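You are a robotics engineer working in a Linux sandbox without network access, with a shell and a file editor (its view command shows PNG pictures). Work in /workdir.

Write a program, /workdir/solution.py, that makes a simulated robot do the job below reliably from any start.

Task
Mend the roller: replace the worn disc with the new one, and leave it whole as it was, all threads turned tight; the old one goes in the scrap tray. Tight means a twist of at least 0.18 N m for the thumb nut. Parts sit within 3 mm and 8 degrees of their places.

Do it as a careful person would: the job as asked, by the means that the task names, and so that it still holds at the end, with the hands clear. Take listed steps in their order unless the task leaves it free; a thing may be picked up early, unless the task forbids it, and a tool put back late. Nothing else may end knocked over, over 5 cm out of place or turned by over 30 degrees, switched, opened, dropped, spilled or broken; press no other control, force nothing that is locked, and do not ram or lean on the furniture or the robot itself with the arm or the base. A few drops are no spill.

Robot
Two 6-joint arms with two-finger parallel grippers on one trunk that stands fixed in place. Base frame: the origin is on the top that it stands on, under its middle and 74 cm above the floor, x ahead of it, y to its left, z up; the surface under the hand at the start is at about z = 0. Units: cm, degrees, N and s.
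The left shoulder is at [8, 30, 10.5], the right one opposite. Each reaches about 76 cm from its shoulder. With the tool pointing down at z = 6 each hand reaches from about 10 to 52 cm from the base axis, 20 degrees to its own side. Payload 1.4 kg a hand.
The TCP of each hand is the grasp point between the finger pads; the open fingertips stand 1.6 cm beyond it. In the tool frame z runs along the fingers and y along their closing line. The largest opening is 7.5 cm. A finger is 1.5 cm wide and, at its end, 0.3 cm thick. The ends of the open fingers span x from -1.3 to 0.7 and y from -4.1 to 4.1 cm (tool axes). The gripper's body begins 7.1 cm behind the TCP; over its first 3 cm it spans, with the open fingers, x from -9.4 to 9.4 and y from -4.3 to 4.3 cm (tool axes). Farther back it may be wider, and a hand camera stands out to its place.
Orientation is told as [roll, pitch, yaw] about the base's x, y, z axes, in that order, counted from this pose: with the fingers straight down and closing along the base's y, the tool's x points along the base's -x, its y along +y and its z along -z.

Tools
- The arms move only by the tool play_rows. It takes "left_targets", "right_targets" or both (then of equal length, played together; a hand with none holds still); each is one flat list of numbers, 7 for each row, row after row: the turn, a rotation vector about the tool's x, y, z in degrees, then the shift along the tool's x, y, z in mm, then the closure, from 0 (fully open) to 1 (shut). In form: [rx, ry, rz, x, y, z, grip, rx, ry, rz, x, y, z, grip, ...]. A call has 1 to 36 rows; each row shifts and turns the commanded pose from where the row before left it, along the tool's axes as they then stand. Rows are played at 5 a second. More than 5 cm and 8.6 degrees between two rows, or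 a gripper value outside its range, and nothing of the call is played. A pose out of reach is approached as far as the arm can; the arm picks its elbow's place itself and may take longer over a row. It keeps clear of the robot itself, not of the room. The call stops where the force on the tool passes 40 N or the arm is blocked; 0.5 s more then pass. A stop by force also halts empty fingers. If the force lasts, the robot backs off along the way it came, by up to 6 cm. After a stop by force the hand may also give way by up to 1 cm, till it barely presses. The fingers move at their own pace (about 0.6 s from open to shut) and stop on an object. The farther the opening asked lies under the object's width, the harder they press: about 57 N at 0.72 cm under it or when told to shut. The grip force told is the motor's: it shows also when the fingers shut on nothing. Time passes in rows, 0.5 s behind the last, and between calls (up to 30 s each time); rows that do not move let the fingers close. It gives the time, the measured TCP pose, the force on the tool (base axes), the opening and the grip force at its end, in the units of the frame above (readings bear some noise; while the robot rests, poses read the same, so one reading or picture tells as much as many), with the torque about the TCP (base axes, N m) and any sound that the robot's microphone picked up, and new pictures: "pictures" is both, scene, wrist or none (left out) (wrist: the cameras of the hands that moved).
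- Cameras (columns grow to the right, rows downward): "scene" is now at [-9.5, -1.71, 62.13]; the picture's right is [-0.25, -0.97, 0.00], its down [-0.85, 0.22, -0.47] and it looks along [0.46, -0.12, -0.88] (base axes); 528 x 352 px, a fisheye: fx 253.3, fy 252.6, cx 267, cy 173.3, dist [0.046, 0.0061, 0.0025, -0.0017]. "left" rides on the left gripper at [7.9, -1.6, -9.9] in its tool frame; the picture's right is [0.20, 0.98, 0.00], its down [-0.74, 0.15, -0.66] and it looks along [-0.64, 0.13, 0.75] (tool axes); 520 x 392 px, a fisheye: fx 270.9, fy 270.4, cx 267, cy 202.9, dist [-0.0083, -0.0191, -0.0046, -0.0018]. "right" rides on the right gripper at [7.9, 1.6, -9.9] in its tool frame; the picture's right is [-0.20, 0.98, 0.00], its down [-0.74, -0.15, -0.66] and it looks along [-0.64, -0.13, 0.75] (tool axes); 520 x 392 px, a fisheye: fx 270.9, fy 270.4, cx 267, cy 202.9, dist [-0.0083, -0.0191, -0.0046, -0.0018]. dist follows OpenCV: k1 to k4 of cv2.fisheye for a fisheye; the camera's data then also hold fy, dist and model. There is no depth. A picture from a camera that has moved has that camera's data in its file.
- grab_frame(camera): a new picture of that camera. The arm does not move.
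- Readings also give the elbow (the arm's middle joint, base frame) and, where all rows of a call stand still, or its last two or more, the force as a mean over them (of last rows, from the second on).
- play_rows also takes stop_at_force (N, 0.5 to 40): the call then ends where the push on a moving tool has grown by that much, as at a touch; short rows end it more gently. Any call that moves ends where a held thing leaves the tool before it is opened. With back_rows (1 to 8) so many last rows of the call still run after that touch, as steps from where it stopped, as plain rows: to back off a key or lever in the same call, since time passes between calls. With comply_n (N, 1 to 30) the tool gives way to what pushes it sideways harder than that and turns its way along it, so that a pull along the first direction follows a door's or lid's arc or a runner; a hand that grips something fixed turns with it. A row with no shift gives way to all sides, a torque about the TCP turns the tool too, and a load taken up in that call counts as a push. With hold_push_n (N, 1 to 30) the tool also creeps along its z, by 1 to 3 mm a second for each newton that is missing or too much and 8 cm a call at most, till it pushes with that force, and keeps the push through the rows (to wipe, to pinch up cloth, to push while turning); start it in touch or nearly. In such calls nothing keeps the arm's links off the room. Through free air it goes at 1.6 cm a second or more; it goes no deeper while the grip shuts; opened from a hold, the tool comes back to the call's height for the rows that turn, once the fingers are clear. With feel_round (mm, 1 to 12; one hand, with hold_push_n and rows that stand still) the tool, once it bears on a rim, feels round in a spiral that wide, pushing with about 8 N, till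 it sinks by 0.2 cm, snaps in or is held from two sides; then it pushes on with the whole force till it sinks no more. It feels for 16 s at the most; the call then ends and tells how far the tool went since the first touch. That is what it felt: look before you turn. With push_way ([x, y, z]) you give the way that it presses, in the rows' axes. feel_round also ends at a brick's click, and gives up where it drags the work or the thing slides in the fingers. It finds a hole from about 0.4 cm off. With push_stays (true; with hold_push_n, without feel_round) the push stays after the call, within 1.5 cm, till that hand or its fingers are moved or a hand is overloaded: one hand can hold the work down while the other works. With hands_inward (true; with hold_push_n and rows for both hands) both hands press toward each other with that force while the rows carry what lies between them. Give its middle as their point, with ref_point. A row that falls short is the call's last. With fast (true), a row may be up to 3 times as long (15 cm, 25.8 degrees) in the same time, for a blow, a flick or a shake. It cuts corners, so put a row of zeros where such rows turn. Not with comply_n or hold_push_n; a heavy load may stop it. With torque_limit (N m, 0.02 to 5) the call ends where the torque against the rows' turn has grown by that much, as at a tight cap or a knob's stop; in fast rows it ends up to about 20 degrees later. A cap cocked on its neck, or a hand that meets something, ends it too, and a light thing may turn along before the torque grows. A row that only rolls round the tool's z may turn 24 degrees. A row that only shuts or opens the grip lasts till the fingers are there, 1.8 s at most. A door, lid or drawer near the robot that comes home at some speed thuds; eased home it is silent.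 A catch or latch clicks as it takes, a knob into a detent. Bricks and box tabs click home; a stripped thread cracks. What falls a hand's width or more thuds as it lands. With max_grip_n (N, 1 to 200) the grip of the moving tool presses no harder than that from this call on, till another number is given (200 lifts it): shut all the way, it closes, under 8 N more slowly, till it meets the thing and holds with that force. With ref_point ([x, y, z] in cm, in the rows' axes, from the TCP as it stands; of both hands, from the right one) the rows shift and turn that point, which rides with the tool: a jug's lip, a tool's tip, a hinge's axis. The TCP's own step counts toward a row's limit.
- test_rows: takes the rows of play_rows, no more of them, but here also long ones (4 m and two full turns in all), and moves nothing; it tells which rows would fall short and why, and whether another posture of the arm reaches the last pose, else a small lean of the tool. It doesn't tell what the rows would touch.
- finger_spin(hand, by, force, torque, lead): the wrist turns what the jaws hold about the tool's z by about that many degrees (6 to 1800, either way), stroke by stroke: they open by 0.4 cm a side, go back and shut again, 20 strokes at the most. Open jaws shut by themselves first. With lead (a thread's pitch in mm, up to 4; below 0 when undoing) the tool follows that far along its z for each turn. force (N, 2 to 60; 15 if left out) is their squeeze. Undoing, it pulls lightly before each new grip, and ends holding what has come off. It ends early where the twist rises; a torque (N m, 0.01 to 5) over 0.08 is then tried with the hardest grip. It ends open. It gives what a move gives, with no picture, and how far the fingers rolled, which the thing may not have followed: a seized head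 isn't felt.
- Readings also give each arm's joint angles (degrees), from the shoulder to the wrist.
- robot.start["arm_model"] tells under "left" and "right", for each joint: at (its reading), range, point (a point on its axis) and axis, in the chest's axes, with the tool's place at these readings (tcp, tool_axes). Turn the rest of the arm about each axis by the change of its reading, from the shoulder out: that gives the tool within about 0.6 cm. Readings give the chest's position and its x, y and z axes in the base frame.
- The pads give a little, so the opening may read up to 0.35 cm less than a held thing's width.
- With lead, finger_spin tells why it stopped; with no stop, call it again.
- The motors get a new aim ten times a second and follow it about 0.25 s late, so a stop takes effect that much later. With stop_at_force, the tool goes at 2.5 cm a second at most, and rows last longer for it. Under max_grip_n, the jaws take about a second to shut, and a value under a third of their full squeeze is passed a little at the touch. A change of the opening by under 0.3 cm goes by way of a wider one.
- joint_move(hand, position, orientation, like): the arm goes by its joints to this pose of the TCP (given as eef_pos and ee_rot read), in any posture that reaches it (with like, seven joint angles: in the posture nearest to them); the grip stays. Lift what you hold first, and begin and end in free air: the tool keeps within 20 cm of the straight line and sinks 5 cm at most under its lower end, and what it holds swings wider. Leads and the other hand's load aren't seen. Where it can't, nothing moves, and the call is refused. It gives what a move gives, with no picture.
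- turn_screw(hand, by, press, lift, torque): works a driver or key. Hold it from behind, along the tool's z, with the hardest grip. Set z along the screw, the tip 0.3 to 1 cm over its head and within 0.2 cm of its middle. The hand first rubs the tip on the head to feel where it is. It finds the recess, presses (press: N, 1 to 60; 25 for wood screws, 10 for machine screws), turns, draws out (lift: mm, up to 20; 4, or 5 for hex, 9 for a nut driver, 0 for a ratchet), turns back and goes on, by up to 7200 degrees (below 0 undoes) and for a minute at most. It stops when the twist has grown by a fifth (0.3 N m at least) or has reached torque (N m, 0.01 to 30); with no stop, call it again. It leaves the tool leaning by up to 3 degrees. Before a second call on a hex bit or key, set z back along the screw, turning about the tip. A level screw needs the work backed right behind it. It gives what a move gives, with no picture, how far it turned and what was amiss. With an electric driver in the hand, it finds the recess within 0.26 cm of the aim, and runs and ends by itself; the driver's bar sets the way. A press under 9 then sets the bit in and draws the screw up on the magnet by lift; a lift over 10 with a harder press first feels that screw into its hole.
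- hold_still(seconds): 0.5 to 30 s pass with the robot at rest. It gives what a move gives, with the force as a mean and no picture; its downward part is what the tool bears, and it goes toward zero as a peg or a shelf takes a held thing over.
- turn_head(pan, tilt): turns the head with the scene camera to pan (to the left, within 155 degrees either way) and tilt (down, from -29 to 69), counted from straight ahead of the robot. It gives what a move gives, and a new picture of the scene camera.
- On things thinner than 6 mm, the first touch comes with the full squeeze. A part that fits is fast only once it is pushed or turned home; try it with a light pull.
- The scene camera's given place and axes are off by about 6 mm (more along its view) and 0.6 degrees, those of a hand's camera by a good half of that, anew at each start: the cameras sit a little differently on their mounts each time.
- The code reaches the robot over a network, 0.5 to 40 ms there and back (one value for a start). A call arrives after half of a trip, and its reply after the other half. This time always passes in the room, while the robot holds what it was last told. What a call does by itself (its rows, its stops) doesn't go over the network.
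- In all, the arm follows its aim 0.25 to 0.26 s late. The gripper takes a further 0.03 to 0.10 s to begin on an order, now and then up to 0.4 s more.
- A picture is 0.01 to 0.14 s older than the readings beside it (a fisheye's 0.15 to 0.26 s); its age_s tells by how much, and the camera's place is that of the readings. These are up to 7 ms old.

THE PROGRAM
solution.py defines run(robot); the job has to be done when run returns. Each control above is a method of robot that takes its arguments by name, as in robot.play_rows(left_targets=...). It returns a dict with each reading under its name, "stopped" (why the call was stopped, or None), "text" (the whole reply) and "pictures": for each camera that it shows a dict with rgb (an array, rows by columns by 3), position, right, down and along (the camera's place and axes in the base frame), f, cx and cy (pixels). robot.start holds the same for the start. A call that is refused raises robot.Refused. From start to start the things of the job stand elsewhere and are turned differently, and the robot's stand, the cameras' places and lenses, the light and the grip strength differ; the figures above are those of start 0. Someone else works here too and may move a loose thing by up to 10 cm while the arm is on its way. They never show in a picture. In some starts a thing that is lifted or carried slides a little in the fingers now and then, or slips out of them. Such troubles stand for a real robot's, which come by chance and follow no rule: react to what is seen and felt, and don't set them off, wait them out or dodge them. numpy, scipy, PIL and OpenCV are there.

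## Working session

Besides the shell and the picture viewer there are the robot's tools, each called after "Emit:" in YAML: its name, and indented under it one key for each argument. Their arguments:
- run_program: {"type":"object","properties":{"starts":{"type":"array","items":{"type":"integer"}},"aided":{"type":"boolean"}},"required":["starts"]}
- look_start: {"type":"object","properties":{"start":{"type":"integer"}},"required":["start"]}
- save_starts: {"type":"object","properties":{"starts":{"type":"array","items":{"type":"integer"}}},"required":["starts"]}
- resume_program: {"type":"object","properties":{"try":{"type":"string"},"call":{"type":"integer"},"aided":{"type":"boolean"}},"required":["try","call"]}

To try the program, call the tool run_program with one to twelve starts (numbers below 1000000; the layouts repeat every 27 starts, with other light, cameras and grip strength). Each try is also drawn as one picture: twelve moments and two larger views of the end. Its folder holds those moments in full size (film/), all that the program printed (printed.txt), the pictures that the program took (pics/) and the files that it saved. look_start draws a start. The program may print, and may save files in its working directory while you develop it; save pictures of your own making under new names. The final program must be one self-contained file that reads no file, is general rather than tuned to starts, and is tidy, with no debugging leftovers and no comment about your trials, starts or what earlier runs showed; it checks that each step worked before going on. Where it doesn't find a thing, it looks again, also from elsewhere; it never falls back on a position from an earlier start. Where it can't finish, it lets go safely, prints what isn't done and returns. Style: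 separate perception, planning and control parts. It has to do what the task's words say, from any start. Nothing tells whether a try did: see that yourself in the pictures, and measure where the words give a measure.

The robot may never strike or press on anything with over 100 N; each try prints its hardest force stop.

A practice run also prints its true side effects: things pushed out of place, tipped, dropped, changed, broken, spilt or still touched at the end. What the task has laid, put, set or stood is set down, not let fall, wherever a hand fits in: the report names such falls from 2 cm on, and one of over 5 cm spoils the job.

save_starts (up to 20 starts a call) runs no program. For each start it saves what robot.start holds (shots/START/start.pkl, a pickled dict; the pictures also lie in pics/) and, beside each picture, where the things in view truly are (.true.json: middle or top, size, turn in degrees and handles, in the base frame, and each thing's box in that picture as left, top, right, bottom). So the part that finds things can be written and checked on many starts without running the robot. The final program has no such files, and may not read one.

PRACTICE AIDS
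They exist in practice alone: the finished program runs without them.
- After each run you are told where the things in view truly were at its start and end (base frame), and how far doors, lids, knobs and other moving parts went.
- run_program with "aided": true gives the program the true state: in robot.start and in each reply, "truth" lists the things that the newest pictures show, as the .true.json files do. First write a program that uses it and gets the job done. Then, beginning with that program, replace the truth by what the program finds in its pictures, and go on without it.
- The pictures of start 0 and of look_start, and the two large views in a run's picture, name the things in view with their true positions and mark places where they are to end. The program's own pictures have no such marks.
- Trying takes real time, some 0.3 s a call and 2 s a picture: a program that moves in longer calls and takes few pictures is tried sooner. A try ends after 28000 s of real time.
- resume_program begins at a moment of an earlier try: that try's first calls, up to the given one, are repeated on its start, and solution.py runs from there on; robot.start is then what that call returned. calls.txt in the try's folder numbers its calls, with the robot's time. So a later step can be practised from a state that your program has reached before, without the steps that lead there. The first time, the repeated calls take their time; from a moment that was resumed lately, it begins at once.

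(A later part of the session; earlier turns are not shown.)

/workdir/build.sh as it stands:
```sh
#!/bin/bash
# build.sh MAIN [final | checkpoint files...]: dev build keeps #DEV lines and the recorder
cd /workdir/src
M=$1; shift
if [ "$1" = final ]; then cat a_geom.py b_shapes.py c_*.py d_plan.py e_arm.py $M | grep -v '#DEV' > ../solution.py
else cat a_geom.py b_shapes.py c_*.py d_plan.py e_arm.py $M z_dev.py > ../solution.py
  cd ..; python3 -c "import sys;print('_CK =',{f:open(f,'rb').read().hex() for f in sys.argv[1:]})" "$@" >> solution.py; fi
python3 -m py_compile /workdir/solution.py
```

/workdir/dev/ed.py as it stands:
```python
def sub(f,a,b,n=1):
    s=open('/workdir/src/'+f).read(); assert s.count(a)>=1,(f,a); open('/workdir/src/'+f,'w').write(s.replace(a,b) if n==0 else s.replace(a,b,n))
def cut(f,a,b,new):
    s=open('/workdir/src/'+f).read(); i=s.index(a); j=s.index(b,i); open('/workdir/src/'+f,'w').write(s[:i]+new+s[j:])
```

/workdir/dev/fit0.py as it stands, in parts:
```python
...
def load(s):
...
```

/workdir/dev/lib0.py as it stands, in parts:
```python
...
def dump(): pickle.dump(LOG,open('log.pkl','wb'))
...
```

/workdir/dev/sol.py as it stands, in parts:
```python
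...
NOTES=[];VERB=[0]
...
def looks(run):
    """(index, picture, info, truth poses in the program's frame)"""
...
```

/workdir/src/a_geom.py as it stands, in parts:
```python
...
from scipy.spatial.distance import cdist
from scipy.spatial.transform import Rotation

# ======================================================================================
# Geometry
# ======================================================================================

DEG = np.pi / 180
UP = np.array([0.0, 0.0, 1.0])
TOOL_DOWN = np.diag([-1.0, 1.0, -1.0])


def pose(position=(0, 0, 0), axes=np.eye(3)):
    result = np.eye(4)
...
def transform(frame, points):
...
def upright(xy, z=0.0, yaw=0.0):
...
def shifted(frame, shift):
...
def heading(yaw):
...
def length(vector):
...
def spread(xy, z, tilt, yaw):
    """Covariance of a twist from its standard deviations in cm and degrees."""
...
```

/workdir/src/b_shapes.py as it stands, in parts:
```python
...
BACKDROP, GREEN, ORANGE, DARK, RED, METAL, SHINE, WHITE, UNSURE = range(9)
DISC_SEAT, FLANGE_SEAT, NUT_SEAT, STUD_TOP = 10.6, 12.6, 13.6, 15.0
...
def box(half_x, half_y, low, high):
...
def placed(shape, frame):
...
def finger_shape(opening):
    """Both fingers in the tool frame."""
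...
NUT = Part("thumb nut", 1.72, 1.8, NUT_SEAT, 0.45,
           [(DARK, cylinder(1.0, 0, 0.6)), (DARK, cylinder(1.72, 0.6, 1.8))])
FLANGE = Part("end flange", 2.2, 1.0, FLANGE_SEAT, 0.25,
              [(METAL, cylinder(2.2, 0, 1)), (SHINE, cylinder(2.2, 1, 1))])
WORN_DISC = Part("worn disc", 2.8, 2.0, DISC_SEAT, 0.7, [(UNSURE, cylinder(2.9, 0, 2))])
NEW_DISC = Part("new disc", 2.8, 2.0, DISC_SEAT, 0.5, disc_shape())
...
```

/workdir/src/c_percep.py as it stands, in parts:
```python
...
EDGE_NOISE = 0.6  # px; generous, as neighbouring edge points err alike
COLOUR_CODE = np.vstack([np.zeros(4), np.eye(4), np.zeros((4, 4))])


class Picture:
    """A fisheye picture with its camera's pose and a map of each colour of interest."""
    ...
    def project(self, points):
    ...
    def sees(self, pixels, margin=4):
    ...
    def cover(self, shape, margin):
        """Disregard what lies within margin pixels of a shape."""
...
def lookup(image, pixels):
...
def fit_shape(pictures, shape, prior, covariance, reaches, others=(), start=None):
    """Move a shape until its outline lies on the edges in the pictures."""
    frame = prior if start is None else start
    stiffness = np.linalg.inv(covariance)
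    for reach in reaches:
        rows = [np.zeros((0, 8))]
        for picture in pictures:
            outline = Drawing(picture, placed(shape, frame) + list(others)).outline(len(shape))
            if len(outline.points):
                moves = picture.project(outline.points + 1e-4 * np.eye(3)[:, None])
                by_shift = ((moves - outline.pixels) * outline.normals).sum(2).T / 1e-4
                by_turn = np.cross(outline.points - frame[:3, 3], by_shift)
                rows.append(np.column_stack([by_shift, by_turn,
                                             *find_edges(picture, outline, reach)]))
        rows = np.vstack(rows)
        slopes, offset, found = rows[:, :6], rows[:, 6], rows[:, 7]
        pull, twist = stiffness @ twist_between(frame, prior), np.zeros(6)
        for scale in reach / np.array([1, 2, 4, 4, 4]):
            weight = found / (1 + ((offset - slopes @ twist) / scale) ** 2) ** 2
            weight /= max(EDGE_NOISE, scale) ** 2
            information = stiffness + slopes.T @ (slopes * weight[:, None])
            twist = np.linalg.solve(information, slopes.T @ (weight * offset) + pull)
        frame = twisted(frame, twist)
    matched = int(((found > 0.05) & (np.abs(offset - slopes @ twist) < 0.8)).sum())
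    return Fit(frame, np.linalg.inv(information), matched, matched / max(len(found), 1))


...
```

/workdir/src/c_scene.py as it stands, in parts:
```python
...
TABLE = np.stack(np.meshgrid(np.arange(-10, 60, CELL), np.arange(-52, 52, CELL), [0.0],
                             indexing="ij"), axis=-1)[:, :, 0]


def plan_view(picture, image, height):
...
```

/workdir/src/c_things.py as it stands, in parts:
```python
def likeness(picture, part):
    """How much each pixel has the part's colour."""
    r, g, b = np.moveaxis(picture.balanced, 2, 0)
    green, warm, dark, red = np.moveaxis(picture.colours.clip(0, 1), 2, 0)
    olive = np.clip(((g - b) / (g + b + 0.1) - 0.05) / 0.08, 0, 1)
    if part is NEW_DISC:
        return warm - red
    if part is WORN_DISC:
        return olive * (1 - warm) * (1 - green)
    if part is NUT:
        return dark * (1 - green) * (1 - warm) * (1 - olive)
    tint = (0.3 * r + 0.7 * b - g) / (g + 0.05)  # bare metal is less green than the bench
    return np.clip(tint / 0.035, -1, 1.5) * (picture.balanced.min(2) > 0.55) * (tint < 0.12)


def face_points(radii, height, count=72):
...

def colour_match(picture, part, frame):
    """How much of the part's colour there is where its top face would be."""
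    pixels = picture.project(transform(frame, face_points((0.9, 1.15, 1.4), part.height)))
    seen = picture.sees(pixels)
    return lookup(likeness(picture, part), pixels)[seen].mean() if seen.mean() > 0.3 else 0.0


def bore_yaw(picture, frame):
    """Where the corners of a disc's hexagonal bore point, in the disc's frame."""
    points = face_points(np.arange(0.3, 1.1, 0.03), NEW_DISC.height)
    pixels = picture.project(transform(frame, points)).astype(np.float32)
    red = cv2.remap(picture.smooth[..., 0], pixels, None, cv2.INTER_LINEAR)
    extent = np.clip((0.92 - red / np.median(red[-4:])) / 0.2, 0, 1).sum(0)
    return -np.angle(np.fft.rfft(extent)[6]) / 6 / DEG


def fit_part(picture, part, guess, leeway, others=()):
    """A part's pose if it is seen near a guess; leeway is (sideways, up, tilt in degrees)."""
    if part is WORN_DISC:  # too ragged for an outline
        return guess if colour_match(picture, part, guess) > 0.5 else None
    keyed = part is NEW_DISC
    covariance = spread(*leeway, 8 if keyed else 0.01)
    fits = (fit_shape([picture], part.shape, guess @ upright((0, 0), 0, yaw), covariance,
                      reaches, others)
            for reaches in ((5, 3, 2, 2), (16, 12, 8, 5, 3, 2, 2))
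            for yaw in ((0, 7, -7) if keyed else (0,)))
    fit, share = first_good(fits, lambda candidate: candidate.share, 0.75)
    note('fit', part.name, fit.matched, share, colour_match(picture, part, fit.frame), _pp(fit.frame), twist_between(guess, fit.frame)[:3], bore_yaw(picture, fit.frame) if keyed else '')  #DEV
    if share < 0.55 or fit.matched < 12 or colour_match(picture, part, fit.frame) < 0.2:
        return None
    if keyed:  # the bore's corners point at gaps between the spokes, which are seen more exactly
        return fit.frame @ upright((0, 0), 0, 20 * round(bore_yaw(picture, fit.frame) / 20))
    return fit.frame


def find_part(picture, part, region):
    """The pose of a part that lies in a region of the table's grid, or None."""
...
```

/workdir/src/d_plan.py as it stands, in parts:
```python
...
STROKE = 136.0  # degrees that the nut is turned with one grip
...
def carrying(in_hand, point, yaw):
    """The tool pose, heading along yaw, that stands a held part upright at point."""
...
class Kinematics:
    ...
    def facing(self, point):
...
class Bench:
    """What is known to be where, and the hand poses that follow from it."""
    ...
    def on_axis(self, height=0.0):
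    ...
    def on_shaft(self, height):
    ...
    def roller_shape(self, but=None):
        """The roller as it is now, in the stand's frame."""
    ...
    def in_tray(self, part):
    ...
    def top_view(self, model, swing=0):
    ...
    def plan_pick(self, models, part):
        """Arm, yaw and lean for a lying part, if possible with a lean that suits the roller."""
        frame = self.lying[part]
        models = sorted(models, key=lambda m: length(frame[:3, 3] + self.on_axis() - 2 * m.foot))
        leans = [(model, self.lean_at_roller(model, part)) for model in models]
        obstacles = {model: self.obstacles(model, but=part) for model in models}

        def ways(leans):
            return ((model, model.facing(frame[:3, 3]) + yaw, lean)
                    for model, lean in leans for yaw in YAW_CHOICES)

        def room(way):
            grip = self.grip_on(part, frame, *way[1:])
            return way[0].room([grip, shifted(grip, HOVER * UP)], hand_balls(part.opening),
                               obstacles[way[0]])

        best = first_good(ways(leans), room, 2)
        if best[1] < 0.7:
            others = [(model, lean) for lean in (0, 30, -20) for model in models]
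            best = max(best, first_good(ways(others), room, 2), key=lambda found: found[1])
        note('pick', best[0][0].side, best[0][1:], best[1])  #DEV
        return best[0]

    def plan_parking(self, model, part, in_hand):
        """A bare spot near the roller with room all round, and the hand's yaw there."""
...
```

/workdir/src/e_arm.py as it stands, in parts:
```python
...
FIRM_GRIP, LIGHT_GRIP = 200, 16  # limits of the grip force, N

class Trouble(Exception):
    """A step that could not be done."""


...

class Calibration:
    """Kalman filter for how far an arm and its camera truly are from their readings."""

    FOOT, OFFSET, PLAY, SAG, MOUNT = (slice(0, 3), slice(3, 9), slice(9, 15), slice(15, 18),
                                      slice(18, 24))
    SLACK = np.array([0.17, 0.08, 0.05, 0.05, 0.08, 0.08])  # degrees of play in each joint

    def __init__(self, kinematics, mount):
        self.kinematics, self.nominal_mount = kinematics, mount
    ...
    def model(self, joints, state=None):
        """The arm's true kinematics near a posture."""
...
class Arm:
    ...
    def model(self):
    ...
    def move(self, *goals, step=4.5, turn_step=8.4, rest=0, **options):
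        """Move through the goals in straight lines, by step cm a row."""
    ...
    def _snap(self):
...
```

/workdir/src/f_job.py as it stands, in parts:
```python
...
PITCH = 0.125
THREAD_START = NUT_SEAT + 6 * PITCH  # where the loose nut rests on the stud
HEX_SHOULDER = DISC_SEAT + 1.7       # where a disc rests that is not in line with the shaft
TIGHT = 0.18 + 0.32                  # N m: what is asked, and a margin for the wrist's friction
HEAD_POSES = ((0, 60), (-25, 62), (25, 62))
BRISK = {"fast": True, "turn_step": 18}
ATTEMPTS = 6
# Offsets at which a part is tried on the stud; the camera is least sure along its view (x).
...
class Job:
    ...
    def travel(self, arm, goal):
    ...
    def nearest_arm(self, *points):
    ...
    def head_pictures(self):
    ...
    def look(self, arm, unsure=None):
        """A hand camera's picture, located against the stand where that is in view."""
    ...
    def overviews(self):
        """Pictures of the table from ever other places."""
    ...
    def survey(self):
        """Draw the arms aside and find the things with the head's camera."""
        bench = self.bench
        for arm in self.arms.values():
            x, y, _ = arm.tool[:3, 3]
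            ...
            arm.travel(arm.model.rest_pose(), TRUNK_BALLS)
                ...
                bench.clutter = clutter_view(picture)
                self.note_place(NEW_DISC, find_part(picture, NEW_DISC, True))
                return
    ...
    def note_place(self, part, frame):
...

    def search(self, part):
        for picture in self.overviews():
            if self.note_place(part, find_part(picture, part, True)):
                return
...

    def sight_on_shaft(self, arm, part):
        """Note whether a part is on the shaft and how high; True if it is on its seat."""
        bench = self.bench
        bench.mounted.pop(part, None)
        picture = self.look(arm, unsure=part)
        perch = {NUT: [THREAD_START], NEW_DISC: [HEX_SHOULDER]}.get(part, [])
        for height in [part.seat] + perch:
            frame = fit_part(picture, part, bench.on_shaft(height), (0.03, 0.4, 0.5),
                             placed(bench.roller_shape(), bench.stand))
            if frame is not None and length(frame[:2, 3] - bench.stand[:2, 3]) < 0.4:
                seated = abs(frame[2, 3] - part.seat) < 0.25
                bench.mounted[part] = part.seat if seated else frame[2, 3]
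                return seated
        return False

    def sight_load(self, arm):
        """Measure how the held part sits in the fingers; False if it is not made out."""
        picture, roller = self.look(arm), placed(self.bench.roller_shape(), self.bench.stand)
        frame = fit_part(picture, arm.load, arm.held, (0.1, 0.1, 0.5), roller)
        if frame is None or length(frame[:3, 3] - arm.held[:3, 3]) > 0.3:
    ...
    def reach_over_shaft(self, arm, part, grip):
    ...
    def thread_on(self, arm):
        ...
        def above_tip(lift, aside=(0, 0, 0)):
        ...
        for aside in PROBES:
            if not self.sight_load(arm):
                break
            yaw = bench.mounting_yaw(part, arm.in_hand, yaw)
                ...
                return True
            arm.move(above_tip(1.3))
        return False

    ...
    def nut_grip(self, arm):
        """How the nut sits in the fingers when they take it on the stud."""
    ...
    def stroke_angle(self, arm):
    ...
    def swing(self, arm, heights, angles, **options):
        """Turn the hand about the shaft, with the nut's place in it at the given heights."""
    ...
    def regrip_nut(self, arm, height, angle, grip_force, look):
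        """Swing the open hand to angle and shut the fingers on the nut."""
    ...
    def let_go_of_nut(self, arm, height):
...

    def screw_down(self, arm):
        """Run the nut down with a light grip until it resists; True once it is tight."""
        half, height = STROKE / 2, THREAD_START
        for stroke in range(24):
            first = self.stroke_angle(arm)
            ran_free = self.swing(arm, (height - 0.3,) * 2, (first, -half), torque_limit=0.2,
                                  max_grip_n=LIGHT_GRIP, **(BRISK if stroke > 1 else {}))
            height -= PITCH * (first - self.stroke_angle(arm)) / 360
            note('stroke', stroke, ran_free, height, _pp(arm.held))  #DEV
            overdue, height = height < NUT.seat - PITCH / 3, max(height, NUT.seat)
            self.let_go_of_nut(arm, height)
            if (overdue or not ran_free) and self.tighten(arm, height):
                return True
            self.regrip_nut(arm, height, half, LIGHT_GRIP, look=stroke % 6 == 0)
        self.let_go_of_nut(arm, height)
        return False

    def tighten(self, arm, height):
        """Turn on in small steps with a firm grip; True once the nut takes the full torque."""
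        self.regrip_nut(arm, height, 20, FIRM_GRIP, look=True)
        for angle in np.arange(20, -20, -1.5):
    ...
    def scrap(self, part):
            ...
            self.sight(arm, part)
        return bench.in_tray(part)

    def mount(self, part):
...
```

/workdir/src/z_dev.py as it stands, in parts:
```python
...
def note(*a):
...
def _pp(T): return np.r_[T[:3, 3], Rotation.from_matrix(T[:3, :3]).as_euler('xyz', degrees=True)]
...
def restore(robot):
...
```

```bash
cd /workdir; cat > src/x5.py <<'E'


def run(robot):
    J,_=restore(robot)
    b=J.bench;A=J.nearest_arm(b.on_axis());A.in_hand=J.nut_grip(A);h=NUT.seat
    J.reach_over_shaft(A,NUT,carrying(A.in_hand,b.on_axis(h),A.model.facing(b.on_axis())))
    def ty():
        A._snap(); return [t['yaw'] for t in A.reply['truth'] if t['name']=='thumb nut'][0]
    def ramp(tag,a0,a1,d,lim=9):
        J.regrip_nut(A,h,a0,200,True)
        for a in np.arange(a0,a1,d):
            J.swing(A,(h,h),(a,a+d),rest=1); t=A.torque[2]; note('EXP',tag,'%.1f'%J.stroke_angle(A),t,ty())
            if abs(t)>lim: break
        J.let_go_of_nut(A,h); note('EXP released',ty())
    ramp('undo',-20,25,1.5)
    ramp('tight',30,-40,-1.5,0.5)
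    ramp('undo',-20,25,1.5)
E
./build.sh "f_job.py x5.py" runs/010_start0/ck_1_call26.pkl
```

```text
(no output)
```

Emit:
resume_program:
  try: "010_start0"
  call: 26
  aided: true

```text
start 0: the program ran to its end; ended at 242 s after 236 calls; force stops 0; side effects: none; picture: runs/011_start0/film.png
truly, at the start (base frame, cm): disc middle [26.0, 3.0, 6.0], turned -90.0 degrees; disc middle [26.0, 3.0, 8.8], turned -90.0 degrees; disc middle [15.9, -19.4, 1.0], turned 29.0 degrees; end flange middle [26.0, 3.0, 13.1], turned -90.0 degrees; thumb nut middle [26.0, 3.0, 14.5], turned -90.0 degrees; worn disc middle [26.0, 3.0, 11.6], turned -90.0 degrees; roll scrap top [21.2, 24.8, 0.4], turned -111.0 degrees; scrap tray middle [21.2, 24.8, 1.8], turned -111.0 degrees; roller leaflet middle [47.8, 12.3, 13.3], turned -91.0 degrees
truly, at the end (base frame, cm): disc middle [26.0, 3.0, 6.0], turned -90.0 degrees; disc middle [26.0, 3.0, 8.8], turned -90.0 degrees; nylon spacer middle [26.0, 3.0, 10.2], turned -90.0 degrees; disc middle [15.9, -19.4, 1.0], turned 29.0 degrees; end flange middle [26.0, 3.0, 13.1], turned -90.0 degrees; thumb nut middle [26.0, 3.0, 14.5], turned -73.0 degrees; worn disc middle [26.0, 3.0, 11.6], turned -90.0 degrees; roll scrap top [21.2, 24.8, 0.4], turned -111.0 degrees; roller leaflet middle [47.8, 12.3, 13.3], turned -91.0 degrees; scrap tray middle [21.2, 24.8, 1.8], turned -111.0 degrees
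```

```bash
cd /workdir; grep EXP runs/011_start0/notes.txt | awk '{ if ($3!=p) printf "\n%s: ", $3; p=$3; printf "%s/%s/%d ", $4,$5,$6}'
```

```text
undo: -19.4/-0.05/-90 -17.9/-0.04/-88 -16.4/-0.05/-87 -14.8/-0.08/-85 -13.4/-0.06/-84 -11.7/-0.06/-82 -10.5/-0.08/-81 -8.8/-0.02/-79 -7.2/-0.05/-78 -5.8/-0.03/-77 -4.3/-0.04/-75 -2.6/-0.05/-73 -1.0/-0.06/-72 0.3/-0.05/-71 1.8/-0.03/-69 3.5/0.00/-67 5.0/-0.04/-66 6.5/-0.05/-64 8.1/0.00/-63 9.7/0.02/-61 11.3/0.00/-60 12.6/0.01/-58 14.3/-0.07/-57 15.8/-0.04/-55 17.2/-0.06/-54 18.8/0.00/-52 20.3/-0.01/-51 21.8/-0.04/-49 23.0/-0.03/-48 24.8/-0.02/-46 
released: -46.00//0 
tight: 29.2/0.02/-47 27.8/0.06/-49 26.6/0.05/-50 24.9/0.05/-52 23.4/0.05/-54 21.9/0.02/-55 20.4/0.05/-57 18.9/0.01/-59 17.5/0.07/-60 15.7/0.03/-62 14.3/0.05/-64 12.6/0.07/-66 11.1/0.04/-67 9.8/0.08/-69 8.2/0.06/-70 6.8/0.05/-72 5.2/0.01/-74 3.9/0.06/-75 2.2/0.07/-77 0.9/0.07/-78 -0.8/0.06/-80 -2.0/0.09/-82 -3.7/0.06/-83 -4.9/0.12/-85 -6.8/0.07/-87 -7.7/0.07/-88 -9.2/0.12/-90 -10.7/0.10/-91 -12.0/0.15/-93 -13.4/0.18/-94 -15.2/0.17/-96 -16.7/0.24/-97 -18.1/0.16/-99 -19.0/0.23/-100 -20.6/0.21/-101 -22.0/0.21/-103 -23.2/0.23/-104 -25.0/0.29/-106 -26.3/0.26/-107 -27.6/0.27/-108 -29.0/0.34/-110 -30.0/0.35/-111 -31.5/0.38/-112 -32.8/0.43/-113 -34.2/0.45/-115 -35.9/0.51/-116 
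released: -116.00//0 
undo: -19.9/-0.17/-116 -19.7/-0.32/-116 -18.4/-0.40/-115 -17.1/-0.37/-114 -15.3/-0.35/-112 -13.5/-0.32/-110 -11.9/-0.34/-109 -10.3/-0.36/-107 -8.4/-0.27/-105 -7.0/-0.24/-104 -5.3/-0.16/-102 -3.7/-0.18/-101 -2.0/-0.18/-99 -0.3/-0.14/-97 1.2/-0.13/-96 2.9/-0.11/-94 4.4/-0.10/-92 6.0/-0.08/-91 7.5/-0.08/-89 9.3/-0.06/-88 10.6/-0.12/-86 12.2/-0.04/-85 13.7/-0.05/-83 15.5/-0.04/-81 16.9/-0.05/-80 18.3/-0.04/-79 19.7/-0.06/-77 21.2/-0.02/-76 22.7/-0.01/-74 24.3/-0.01/-73 
released: -73.00//0 
```

```bash
cd /workdir; for s in 0 1 5 6 7 8 9 11 19; do f=runs/010_start$s/notes.txt; n=$(grep -n "CHECKPOINT 6" $f | cut -d: -f1); echo $s $(tail -n +$n $f | grep "TRUTH thumb" | awk '$7+0>16' | tail -1 | awk '{print $8}') $(grep "stroke.*False" $f | cut -c1-30); done; cd dev; python3 pics.py 010_start4 2 1 222 224; cp m1.png a.png; python3 pics.py 010_start9 2 1 329;cp m1.png b.png; python3 pics.py 010_start2 2 1 211; python3 -c "
import cv2,numpy as np
a,b,c=[cv2.imread(x) for x in ('a.png','b.png','m1.png')]
print(a.shape,b.shape,c.shape)
w=a.shape[1]//2
cv2.imwrite('m1.png',np.vstack([a,np.hstack([cv2.resize(b[:,:b.shape[1]//(2 if b.shape[1]>900 else 1)],(w,a.shape[0])),cv2.resize(c[:,:c.shape[1]//(2 if c.shape[1]>900 else 1)],(w,a.shape[0]))])]))"
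```

```text
0 -94.00 [337] stroke 16 False 13.58 [2
1 -138.00 [325] stroke 16 False 13.58 [
5 -116.00 [336] stroke 16 False 13.58 [2
6 -121.00 [350] stroke 16 False 13.58 [
7 -133.00 [310] stroke 16 False 13.58 [
8 -100.00 [325] stroke 16 False 13.58 [2
9 -120.00 [317] stroke 16 False 13.58 [2
11 -109.00 [310] stroke 16 False 13.58 [
19 -108.00 [317] stroke 17 False 13.60 [
[222, 224]
[329]
[211]
(392, 1040, 3) (392, 1040, 3) (392, 1040, 3)
```

View /workdir/dev/m1.png

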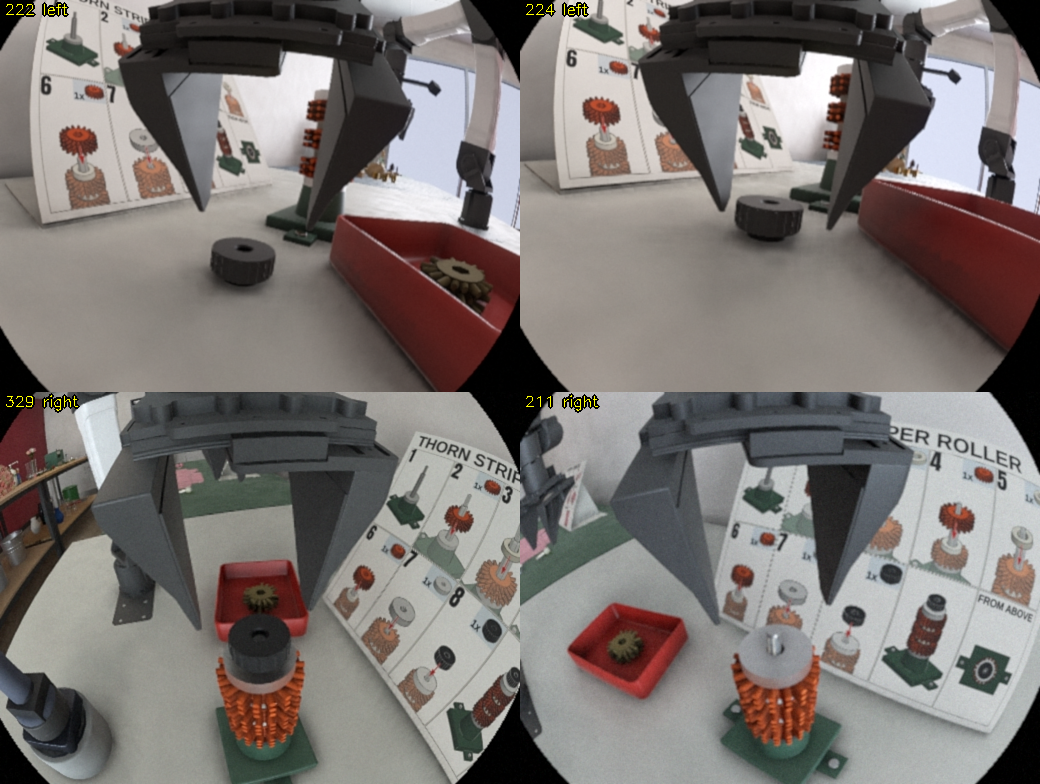

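```bash
cd /workdir/dev; python3 - <<'E'
from ed import *
sub('c_percep.py','COLOUR_CODE = np.vstack([np.zeros(4), np.eye(4), np.zeros((4, 4))])','''COLOUR_CODE = np.vstack([np.zeros(4), np.eye(4), np.zeros((4, 4))])
COLOUR_CODE[DARK] = -0.5, -0.5, 1, -0.5  # dark, and of no colour''')
E
cat > mkset.py <<'E'
# collects the looks at which the program fitted a part (or could have)
from sol import *
S=pickle.load(open('set.pkl','rb')) if os.path.exists('set.pkl') else {}
for run in [os.path.basename(x) for a in sys.argv[1:] for x in sorted(glob.glob('../runs/'+a))]:
    L=pickle.load(open(f'../runs/{run}/log.pkl','rb'))
    for i,p,c,T in looks(run): S[run,i]=(L[i][2]['pictures'][c['side']],c,T)
pickle.dump(S,open('set.pkl','wb'));print(len(S))
E
python3 mkset.py '009_start3' '009_start13' '009_start2?' '010_*'
cat > t_fit2.py <<'E'
from sol import *
from multiprocessing import Pool
cv2.setNumThreads(1)
S=pickle.load(open('set.pkl','rb'))
PARTS={p.name:p for p in (NUT,FLANGE,NEW_DISC,WORN_DISC)}
def pic(k):
    d,c,T=S[k];p=Picture(d);p.camera=c['mount'];p.cover(finger_shape(c['opening'])+[(DARK,box(1.9,7,-7.5,-7.1))],4);p.camera=c['camera'];return p,c,T
def bench(c,T,but=None):
    b=Bench();b.stand=c['stand'];b.mounted={q:T[n][2,3] for n,q in PARTS.items() if n in T and q is not but and n!=c['load'] and T[n][2,3]>10}
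    return b
def one(k):
    p,c,T=pic(k);out=[];rng=np.random.default_rng(k[1])
    for part in (NUT,FLANGE,NEW_DISC):
        if part.name not in T: continue
        t=T[part.name];b=bench(c,T,part)
        if c['load']==part.name:
            if t[2,3]<12: continue
            kind='held';args=(c['held'],(0.1,0.1,0.5),placed(b.roller_shape(),b.stand));q=p
        elif t[2,3]<1 and length(t[:2,3]-c['tool'][:2,3])<3 and not c['load']:
            kind='lying';args=(shifted(t,np.r_[rng.normal(0,.2,2),0]),(0.4,0.4,0.5));q=copy(p);q.cover(placed(b.roller_shape(),b.stand),2)
        else: continue
        NOTES.clear();f=fit_part(q,part,*args);n=NOTES[-1]
        out.append((k,kind,part.name,f is not None,n[2],n[3],n[4],n[5][:3]-t[:3,3]))
        if kind=='lying':
            a=rng.uniform(0,360);g=shifted(t,heading(a)*rng.uniform(5,8))
            NOTES.clear();f=fit_part(q,part,g,(0.4,0.4,0.5));n=NOTES[-1]
            out.append((k,'absent',part.name,f is not None,n[2],n[3],n[4],n[5][:3]-t[:3,3]))
    return out
if __name__=='__main__':
    R=sum(Pool(2).map(one,list(S)),[]);pickle.dump(R,open('fit2.pkl','wb'))
    for kind in ('held','lying','absent'):
        for name in PARTS:
            r=[x for x in R if x[1]==kind and x[2]==name]
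            if not r: continue
            e=np.array([x[7] for x in r])
            print(kind,name,len(r),'ok',sum(x[3] for x in r),'share',np.percentile([x[5] for x in r],[0,5,50,100]),'col',np.percentile([x[6] for x in r],[0,5,50,100]),*(('err',e.mean(0),e.std(0),abs(e).max(0)) if kind!='absent' else ()))
            for x in [x for x in r if x[3]==(kind=='absent')][:3]: print('    ',x[0],x[4],'%.2f %.2f'%x[5:7],x[7])
E
time OMP_NUM_THREADS=1 python3 t_fit2.py
```

```text
698
held thumb nut 21 ok 21 share [0.85 0.87 1.   1.  ] col [1. 1. 1. 1.] err [-0.09  0.    0.06] [0.05 0.1  0.05] [0.17 0.17 0.14]
held end flange 21 ok 15 share [0.57 0.71 0.89 0.97] col [0.15 0.15 0.44 0.64] err [-0.   -0.01  0.06] [0.04 0.04 0.05] [0.08 0.11 0.16]
     ('010_start10', 196) 84 0.88 0.15 [-0.02  0.02  0.07]
     ('010_start10', 219) 88 0.92 0.15 [ 0.06 -0.01  0.09]
     ('010_start10', 242) 84 0.86 0.17 [ 0.04 -0.04 -0.01]
held new disc 16 ok 16 share [0.66 0.66 0.89 0.99] col [1. 1. 1. 1.] err [0.04 0.   0.08] [0.03 0.03 0.04] [0.08 0.07 0.14]
lying thumb nut 58 ok 52 share [0.61 0.63 0.96 1.  ] col [0.08 0.18 1.   1.  ] err [-0.13  0.03  0.01] [0.09 0.12 0.05] [0.33 0.28 0.14]
     ('010_start4', 224) 55 0.61 0.15 [-0.31  0.2  -0.01]
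     ('010_start4', 235) 53 0.63 0.15 [-0.18  0.26  0.03]
     ('010_start4', 246) 51 0.62 0.08 [-0.14  0.26 -0.01]
lying end flange 65 ok 65 share [0.66 0.71 0.86 0.99] col [0.22 0.31 0.49 0.96] err [-0.07 -0.03  0.03] [0.09 0.06 0.08] [0.39 0.22 0.35]
lying new disc 49 ok 49 share [0.81 0.83 0.88 0.96] col [1. 1. 1. 1.] err [-0.03 -0.01 -0.01] [0.08 0.07 0.04] [0.28 0.18 0.11]
absent thumb nut 58 ok 0 share [0.   0.   0.   0.25] col [0.   0.   0.   0.24]
absent end flange 65 ok 0 share [0.   0.   0.03 0.62] col [-0.61 -0.55 -0.12  0.34]
absent new disc 49 ok 0 share [0.   0.   0.   0.08] col [0. 0. 0. 0.]/workdir/src/c_things.py:32: RuntimeWarning: invalid value encountered in divide
  extent = np.clip((0.92 - red / np.median(red[-4:])) / 0.2, 0, 1).sum(0)

real	0m22.127s
user	0m38.915s
sys	0m2.026s
```

```bash
cd /workdir/dev; python3 - <<'E'
from ed import *
sub('c_percep.py','    stiffness = np.linalg.inv(covariance)\n','    stiffness, visible = np.linalg.inv(covariance), 1\n')
sub('c_percep.py','''        rows = np.vstack(rows)
''','''        rows = np.vstack(rows)
        visible = max(visible, len(rows))
''')
sub('c_percep.py','matched / max(len(found), 1))','matched / visible)')
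sub('c_things.py','''    if share < 0.55 or fit.matched < 12 or colour_match(picture, part, fit.frame) < 0.2:
        return None''','''    right_colour = colour_match(picture, part, fit.frame) > 0.2
    if share < (0.5 if right_colour else 0.6) or fit.matched < (11 if right_colour else 45):
        return None''')
sub('c_things.py','red / np.median(red[-4:])','red / (np.median(red[-4:]) + 1)')
E
cat > t_shaft.py <<'E'
from t_fit2 import *
def one(k):
    p,c,T=pic(k);out=[]
    for part in (NUT,WORN_DISC):
        if part.name in T:
            px=p.project(transform(T[part.name],face_points((0.9,1.15,1.4),part.height)));s=p.sees(px)
            if s.mean()>.9 and length(T[part.name][:3,3]-c['tool'][:3,3])<11 and T[part.name][2,3]<2:
                r,g,b=np.median(lookup(p.balanced,px)[s],axis=0);out.append((k,'col',part.name,(g-b)/(g+b+.1),(r-g)/(r+g+.1),(r+g+b)/3))
    if c['load'] or c['tool'][2,3]<17.5 or length(c['tool'][:2,3]-c['stand'][:2,3])>4: return out
    top=max([T[n][2,3]+q.height for n,q in PARTS.items() if n in T and T[n][2,3]>10],default=10.6)
    for part in (NUT,FLANGE,NEW_DISC,WORN_DISC):
        there=part.name in T and T[part.name][2,3]>10
        if not (abs(top-part.seat)<.2 or there and abs(T[part.name][2,3]+part.height-top)<.01): continue
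        b=bench(c,T,part);NOTES.clear()
        f=fit_part(p,part,b.on_shaft(part.seat),(0.05,0.3,0.5),placed(b.roller_shape(),b.stand))
        n=NOTES[-1] if NOTES else (0,0,0,0,colour_match(p,part,b.on_shaft(part.seat)),pp(b.on_shaft(part.seat)))
        out.append((k,'there' if there else 'absent',part.name,f is not None,n[2],n[3],n[4],n[5][:3]-(T[part.name][:3,3] if there else b.on_axis(part.seat))))
    return out
R=sum(Pool(2).map(one,list(S)),[])
for name in ('thumb nut','worn disc'): print(name,np.percentile([x[3:] for x in R if x[1]=='col' and x[2]==name],[0,10,50,90,100],axis=0).T.tolist().__repr__()[:0],*np.percentile([x[3:] for x in R if x[1]=='col' and x[2]==name],[0,10,50,90,100],axis=0).T)
for kind in ('there','absent'):
    for name in PARTS:
        r=[x for x in R if x[1]==kind and x[2]==name]
        if not r: continue
        e=np.array([x[7] for x in r])
        print(kind,name,len(r),'ok',sum(x[3] for x in r),'share',np.percentile([x[5] for x in r],[0,5,50,100]),'col',np.percentile([x[6] for x in r],[0,5,50,100]),*(('err',e.mean(0),e.std(0),abs(e).max(0)) if kind!='absent' else ()))
        for x in [x for x in r if x[3]==(kind=='absent')][:3]: print('    ',x[0],x[4],'%.2f %.2f'%x[5:7],x[7])
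E
export OMP_NUM_THREADS=1; python3 t_shaft.py;  python3 t_fit2.py
```

```text
thumb nut  [-0.03 -0.02 -0.01 -0.01 -0.  ] [-0.01 -0.    0.01  0.02  0.03] [0.21 0.24 0.29 0.51 0.73]
worn disc  [0.16 0.17 0.17 0.18 0.18] [0.05 0.06 0.06 0.06 0.06] [0.44 0.45 0.47 0.49 0.51]
there thumb nut 141 ok 141 share [0.55 0.61 0.76 0.96] col [0.38 0.94 1.   1.  ] err [-0.02  0.01 -0.  ] [0.02 0.02 0.02] [0.05 0.05 0.1 ]
there end flange 49 ok 49 share [0.58 0.63 0.83 1.  ] col [0.17 0.29 0.5  0.74] err [-0.02 -0.   -0.06] [0.03 0.04 0.29] [0.11 0.11 0.93]
there new disc 16 ok 16 share [0.56 0.66 0.96 0.99] col [0.87 0.87 0.87 0.88] err [0.01 0.01 0.  ] [0.02 0.02 0.02] [0.04 0.05 0.04]
there worn disc 16 ok 16 share [0. 0. 0. 0.] col [0.83 0.83 0.84 0.85] err [-0.  0.  0.] [0. 0. 0.] [0. 0. 0.]
absent thumb nut 49 ok 0 share [0.   0.   0.02 0.13] col [0.   0.01 0.04 0.12]
absent end flange 32 ok 0 share [0.26 0.28 0.43 0.56] col [-0.1  -0.04  0.1   0.21]
held thumb nut 21 ok 21 share [0.84 0.85 0.98 1.  ] col [1. 1. 1. 1.] err [-0.09  0.    0.06] [0.05 0.1  0.05] [0.17 0.17 0.14]
held end flange 21 ok 21 share [0.57 0.71 0.88 0.95] col [0.15 0.15 0.44 0.64] err [-0.   -0.01  0.06] [0.04 0.04 0.05] [0.08 0.11 0.16]
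held new disc 16 ok 16 share [0.66 0.66 0.87 0.97] col [1. 1. 1. 1.] err [ 0.04 -0.    0.08] [0.03 0.03 0.04] [0.08 0.07 0.14]
lying thumb nut 58 ok 57 share [0.6  0.62 0.96 1.  ] col [0.08 0.18 1.   1.  ] err [-0.13  0.03  0.01] [0.09 0.12 0.05] [0.33 0.28 0.14]
     ('010_start4', 235) 53 0.60 0.15 [-0.18  0.26  0.03]
lying end flange 65 ok 65 share [0.65 0.71 0.86 0.99] col [0.22 0.31 0.49 0.96] err [-0.07 -0.03  0.03] [0.09 0.06 0.08] [0.39 0.22 0.35]
lying new disc 49 ok 49 share [0.8  0.8  0.87 0.95] col [1. 1. 1. 1.] err [-0.03 -0.01 -0.01] [0.08 0.07 0.04] [0.28 0.18 0.11]
absent thumb nut 58 ok 0 share [0.   0.   0.   0.25] col [0.   0.   0.   0.24]
absent end flange 65 ok 0 share [0.   0.   0.03 0.5 ] col [-0.61 -0.55 -0.12  0.34]
absent new disc 49 ok 0 share [0.   0.   0.   0.08] col [0. 0. 0. 0.]
```

```bash
cd /workdir/dev; python3 - <<'E'
from ed import *
f='c_things.py'
sub(f,'''    return np.clip(tint / 0.035, -1, 1.5) * (picture.balanced.min(2) > 0.55) * (tint < 0.12)
''','''    metal = np.clip(tint / 0.035, -1, 1.5) * (picture.balanced.min(2) > 0.55) * (tint < 0.12)
    return metal - np.maximum(warm, olive)
''')
cut(f,'def colour_match','def bore_yaw','''def colour_match(picture, part, frame):
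    """How much of the part's colour there is where its top or its middle would be."""
    like = likeness(picture, part)

    def match(height):
        pixels = picture.project(transform(frame, face_points((0.9, 1.15, 1.4), height)))
        seen = picture.sees(pixels)
        return lookup(like, pixels)[seen].mean() if seen.mean() > 0.3 else 0.0

    return max(match(part.height), match(0.6 * part.height))


''')
cut(f,'    covariance = spread(*leeway','    fit, share = first','''    covariance = spread(*leeway, 8 if keyed else 0.01)
    searches = [(5, 3, 2, 2)] + [(16, 12, 8, 5, 3, 2, 2)] * (leeway[0] > 0.2)
    fits = (fit_shape([picture], part.shape, guess @ upright((0, 0), 0, yaw), covariance,
                      reaches, others)
            for reaches in searches for yaw in ((0, 7, -7) if keyed else (0,)))
''')
cut(f,'    right_colour =','    if keyed:  # the bore','''    colour = colour_match(picture, part, fit.frame)
    clear_outline = share > 0.6 and fit.matched > 45
    if share < 0.5 or fit.matched < 11 or colour <= (0 if clear_outline else 0.2):
        return None
''')
f='f_job.py'
cut(f,'    def sight_on_shaft','    def sight_load','''    def sight_on_shaft(self, arm, part):
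        """Note whether a part is on the shaft and how high; True if it is on its seat."""
        bench = self.bench
        heights = {NUT: (NUT_SEAT, (NUT_SEAT + THREAD_START) / 2, THREAD_START),
                   NEW_DISC: (DISC_SEAT, HEX_SHOULDER)}.get(part, (part.seat,))
        for swing in (0, 40, -40):
            self.travel(arm, bench.top_view(arm.model, swing))
            picture = self.look(arm, unsure=part)
            for height in heights:
                frame = fit_part(picture, part, bench.on_shaft(height), (0.05, 0.3, 0.5),
                                 placed(bench.roller_shape(but=part), bench.stand))
                if frame is not None:
                    seated = abs(frame[2, 3] - part.seat) < 0.25
                    bench.mounted[part] = part.seat if seated else frame[2, 3]
                    return seated
        bench.mounted.pop(part, None)
        return False

''')
cut(f,'    def screw_down','    def tighten','''    def screw_down(self, arm):
        """Run the nut down with a light grip until it resists; True once it is tight."""
        half, height, resisted = STROKE / 2, THREAD_START, False
        for stroke in range(24):
            first = self.stroke_angle(arm)
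            clear_run = stroke > 0 and not resisted and height > NUT.seat + 0.45 * PITCH
            ran_free = self.swing(arm, (height - 0.3,) * 2, (first, -half), max_grip_n=LIGHT_GRIP,
                                  torque_limit=0.2 if clear_run else 0.12,
                                  **(BRISK if clear_run else GENTLE))
            height = max(height - PITCH * (first - self.stroke_angle(arm)) / 360, NUT.seat)
            note('stroke', stroke, ran_free, self.stroke_angle(arm), height, _pp(arm.held))  #DEV
            self.let_go_of_nut(arm, height)
            resisted = resisted or not ran_free
            if (not ran_free or stroke > 18) and self.tighten(arm, height):
                return True
            self.regrip_nut(arm, height, half, LIGHT_GRIP, look=stroke % 6 == 0)
        self.let_go_of_nut(arm, height)
        return False

''')
sub(f,'BRISK = {"fast": True, "turn_step": 18}\n','BRISK, GENTLE = {"fast": True, "turn_step": 18}, {"turn_step": 4.5}\n')
sub(f,'0.18 + 0.32 ','0.18 + 0.27 ')
sub(f,'''        return bench.in_tray(part)
''','''        if bench.in_tray(part): note('OVERVIEW'); [p for p, _ in zip(self.overviews(), range(3))]  #DEV
        return bench.in_tray(part)
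''')
sub(f,"[p for p, _ in zip(self.overviews(), range(3))]","list(self.head_pictures())")
E
export OMP_NUM_THREADS=1; python3 t_shaft.py | tail -n +3;  python3 t_fit2.py
```

```text
there thumb nut 141 ok 140 share [0.19 0.6  0.75 0.96] col [0.74 0.96 1.   1.  ] err [-0.02  0.01 -0.01] [0.02 0.02 0.09] [0.05 0.05 1.03]
     ('009_start24', 261) 15 0.19 1.00 [-0.01  0.01 -1.03]
there end flange 49 ok 49 share [0.56 0.6  0.83 1.  ] col [0.18 0.29 0.5  0.74] err [-0.02  0.    0.03] [0.03 0.04 0.03] [0.1  0.11 0.09]
there new disc 16 ok 16 share [0.55 0.65 0.96 0.99] col [0.87 0.87 0.87 0.88] err [0.01 0.01 0.  ] [0.02 0.02 0.02] [0.04 0.05 0.04]
there worn disc 16 ok 16 share [0. 0. 0. 0.] col [0.83 0.83 0.84 0.85] err [-0.  0.  0.] [0. 0. 0.] [0. 0. 0.]
absent thumb nut 49 ok 0 share [0.   0.   0.01 0.06] col [0.01 0.02 0.05 0.1 ]
absent end flange 32 ok 0 share [0.25 0.26 0.42 0.56] col [-0.72 -0.72 -0.62 -0.48]
held thumb nut 21 ok 21 share [0.84 0.85 0.98 1.  ] col [1. 1. 1. 1.] err [-0.09  0.    0.06] [0.05 0.1  0.05] [0.17 0.17 0.14]
held end flange 21 ok 21 share [0.57 0.71 0.88 0.95] col [0.15 0.15 0.44 0.65] err [-0.   -0.01  0.06] [0.04 0.04 0.05] [0.08 0.11 0.16]
held new disc 16 ok 16 share [0.64 0.65 0.87 0.97] col [1. 1. 1. 1.] err [ 0.04 -0.    0.08] [0.03 0.03 0.04] [0.08 0.07 0.14]
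lying thumb nut 58 ok 58 share [0.6  0.62 0.96 1.  ] col [0.91 0.92 1.   1.  ] err [-0.13  0.03  0.01] [0.09 0.12 0.05] [0.33 0.28 0.14]
lying end flange 65 ok 65 share [0.65 0.71 0.86 0.99] col [0.26 0.34 0.49 0.96] err [-0.07 -0.03  0.03] [0.09 0.06 0.08] [0.39 0.22 0.35]
lying new disc 49 ok 49 share [0.8  0.8  0.87 0.95] col [1. 1. 1. 1.] err [-0.03 -0.01 -0.01] [0.08 0.07 0.04] [0.28 0.18 0.11]
absent thumb nut 58 ok 0 share [0.   0.   0.   0.25] col [0.  0.  0.  0.4]
absent end flange 65 ok 0 share [0.   0.   0.03 0.5 ] col [-0.61 -0.53 -0.12  0.38]
absent new disc 49 ok 0 share [0.   0.   0.   0.08] col [0. 0. 0. 0.]
```

```bash
cd /workdir/dev; python3 - <<'E'
from ed import *
f='f_job.py'
sub(f,'''                if frame is not None:
                    seated =''','''                if frame is not None and abs(frame[2, 3] - height) < 0.35:
                    seated =''')
sub(f,'''    def sight_load(self, arm):
        """Measure how the held part sits in the fingers; False if it is not made out."""
''','''    def sight_load(self, arm, view):
        """Measure how the held part sits in the fingers; False if it is not made out."""
        arm.move(view)
''')
sub(f,'''            if not self.sight_load(arm):
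''','''            if not any(self.sight_load(arm, above_tip(1.5, (-back, 0, 0))) for back in (0, 2, 5)):
''')
sub(f,"            arm.move(above_tip(1.3))\n","            arm.move(above_tip(1.5))\n")
sub(f,'''    def search(self, part):
        for picture in self.overviews():
            if self.note_place(part, find_part(picture, part, True)):''','''    def search(self, part, region=WORK_AREA):
        for picture in self.overviews():
            if self.note_place(part, find_part(picture, part, region)):''')
sub(f,"find_part(picture, NEW_DISC, True)","find_part(picture, NEW_DISC, WORK_AREA)")
sub('c_scene.py','''axis=-1)[:, :, 0]
''','''axis=-1)[:, :, 0]
WORK_AREA = (TABLE[..., 0] > -5) & (TABLE[..., 0] < 50) & (np.abs(TABLE[..., 1]) < 50)
''')
sub(f,'''        bench = self.bench
        for _ in range(ATTEMPTS):
            if part not in bench.lying:
                self.search(part)
''','''        bench, region = self.bench, WORK_AREA
        for _ in range(ATTEMPTS):
            if part not in bench.lying:
                self.search(part, region)
                region = WORK_AREA & (length(TABLE - bench.lying[part][:3, 3]) > 2)
''')
sub('d_plan.py','''  #DEV
        return best[0]
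''','''  #DEV
        if best[1] < -0.7:
            raise Trouble(f"no hand can get at the {part.name}")
        return best[0]
''')
cut('e_arm.py','class Trouble(','class Calibration','')
sub('a_geom.py','''import Rotation

''','''import Rotation


class Trouble(Exception):
    """A step that could not be done."""


class Slip(Trouble):
    """A part is not in the fingers where it should be."""


''')
E
cd ..; cat > src/x4.py <<'E'


_job = run
def run(robot):
    J=_job(robot)
    if J is None: return
    b=J.bench;A=J.nearest_arm(b.on_axis());A.in_hand=J.nut_grip(A);h=NUT.seat
    note('UNDO TEST')
    J.reach_over_shaft(A,NUT,carrying(A.in_hand,b.on_axis(h),A.model.facing(b.on_axis())))
    J.regrip_nut(A,h,-20,200,True)
    for a in np.arange(-20,20,2.5):
        J.swing(A,(h,h),(a,a+2.5),rest=2); note('undo',a,A.torque[2],J.stroke_angle(A)+20)
    J.let_go_of_nut(A,h)
E
./build.sh "f_job.py x4.py"
```

```text
(no output)
```

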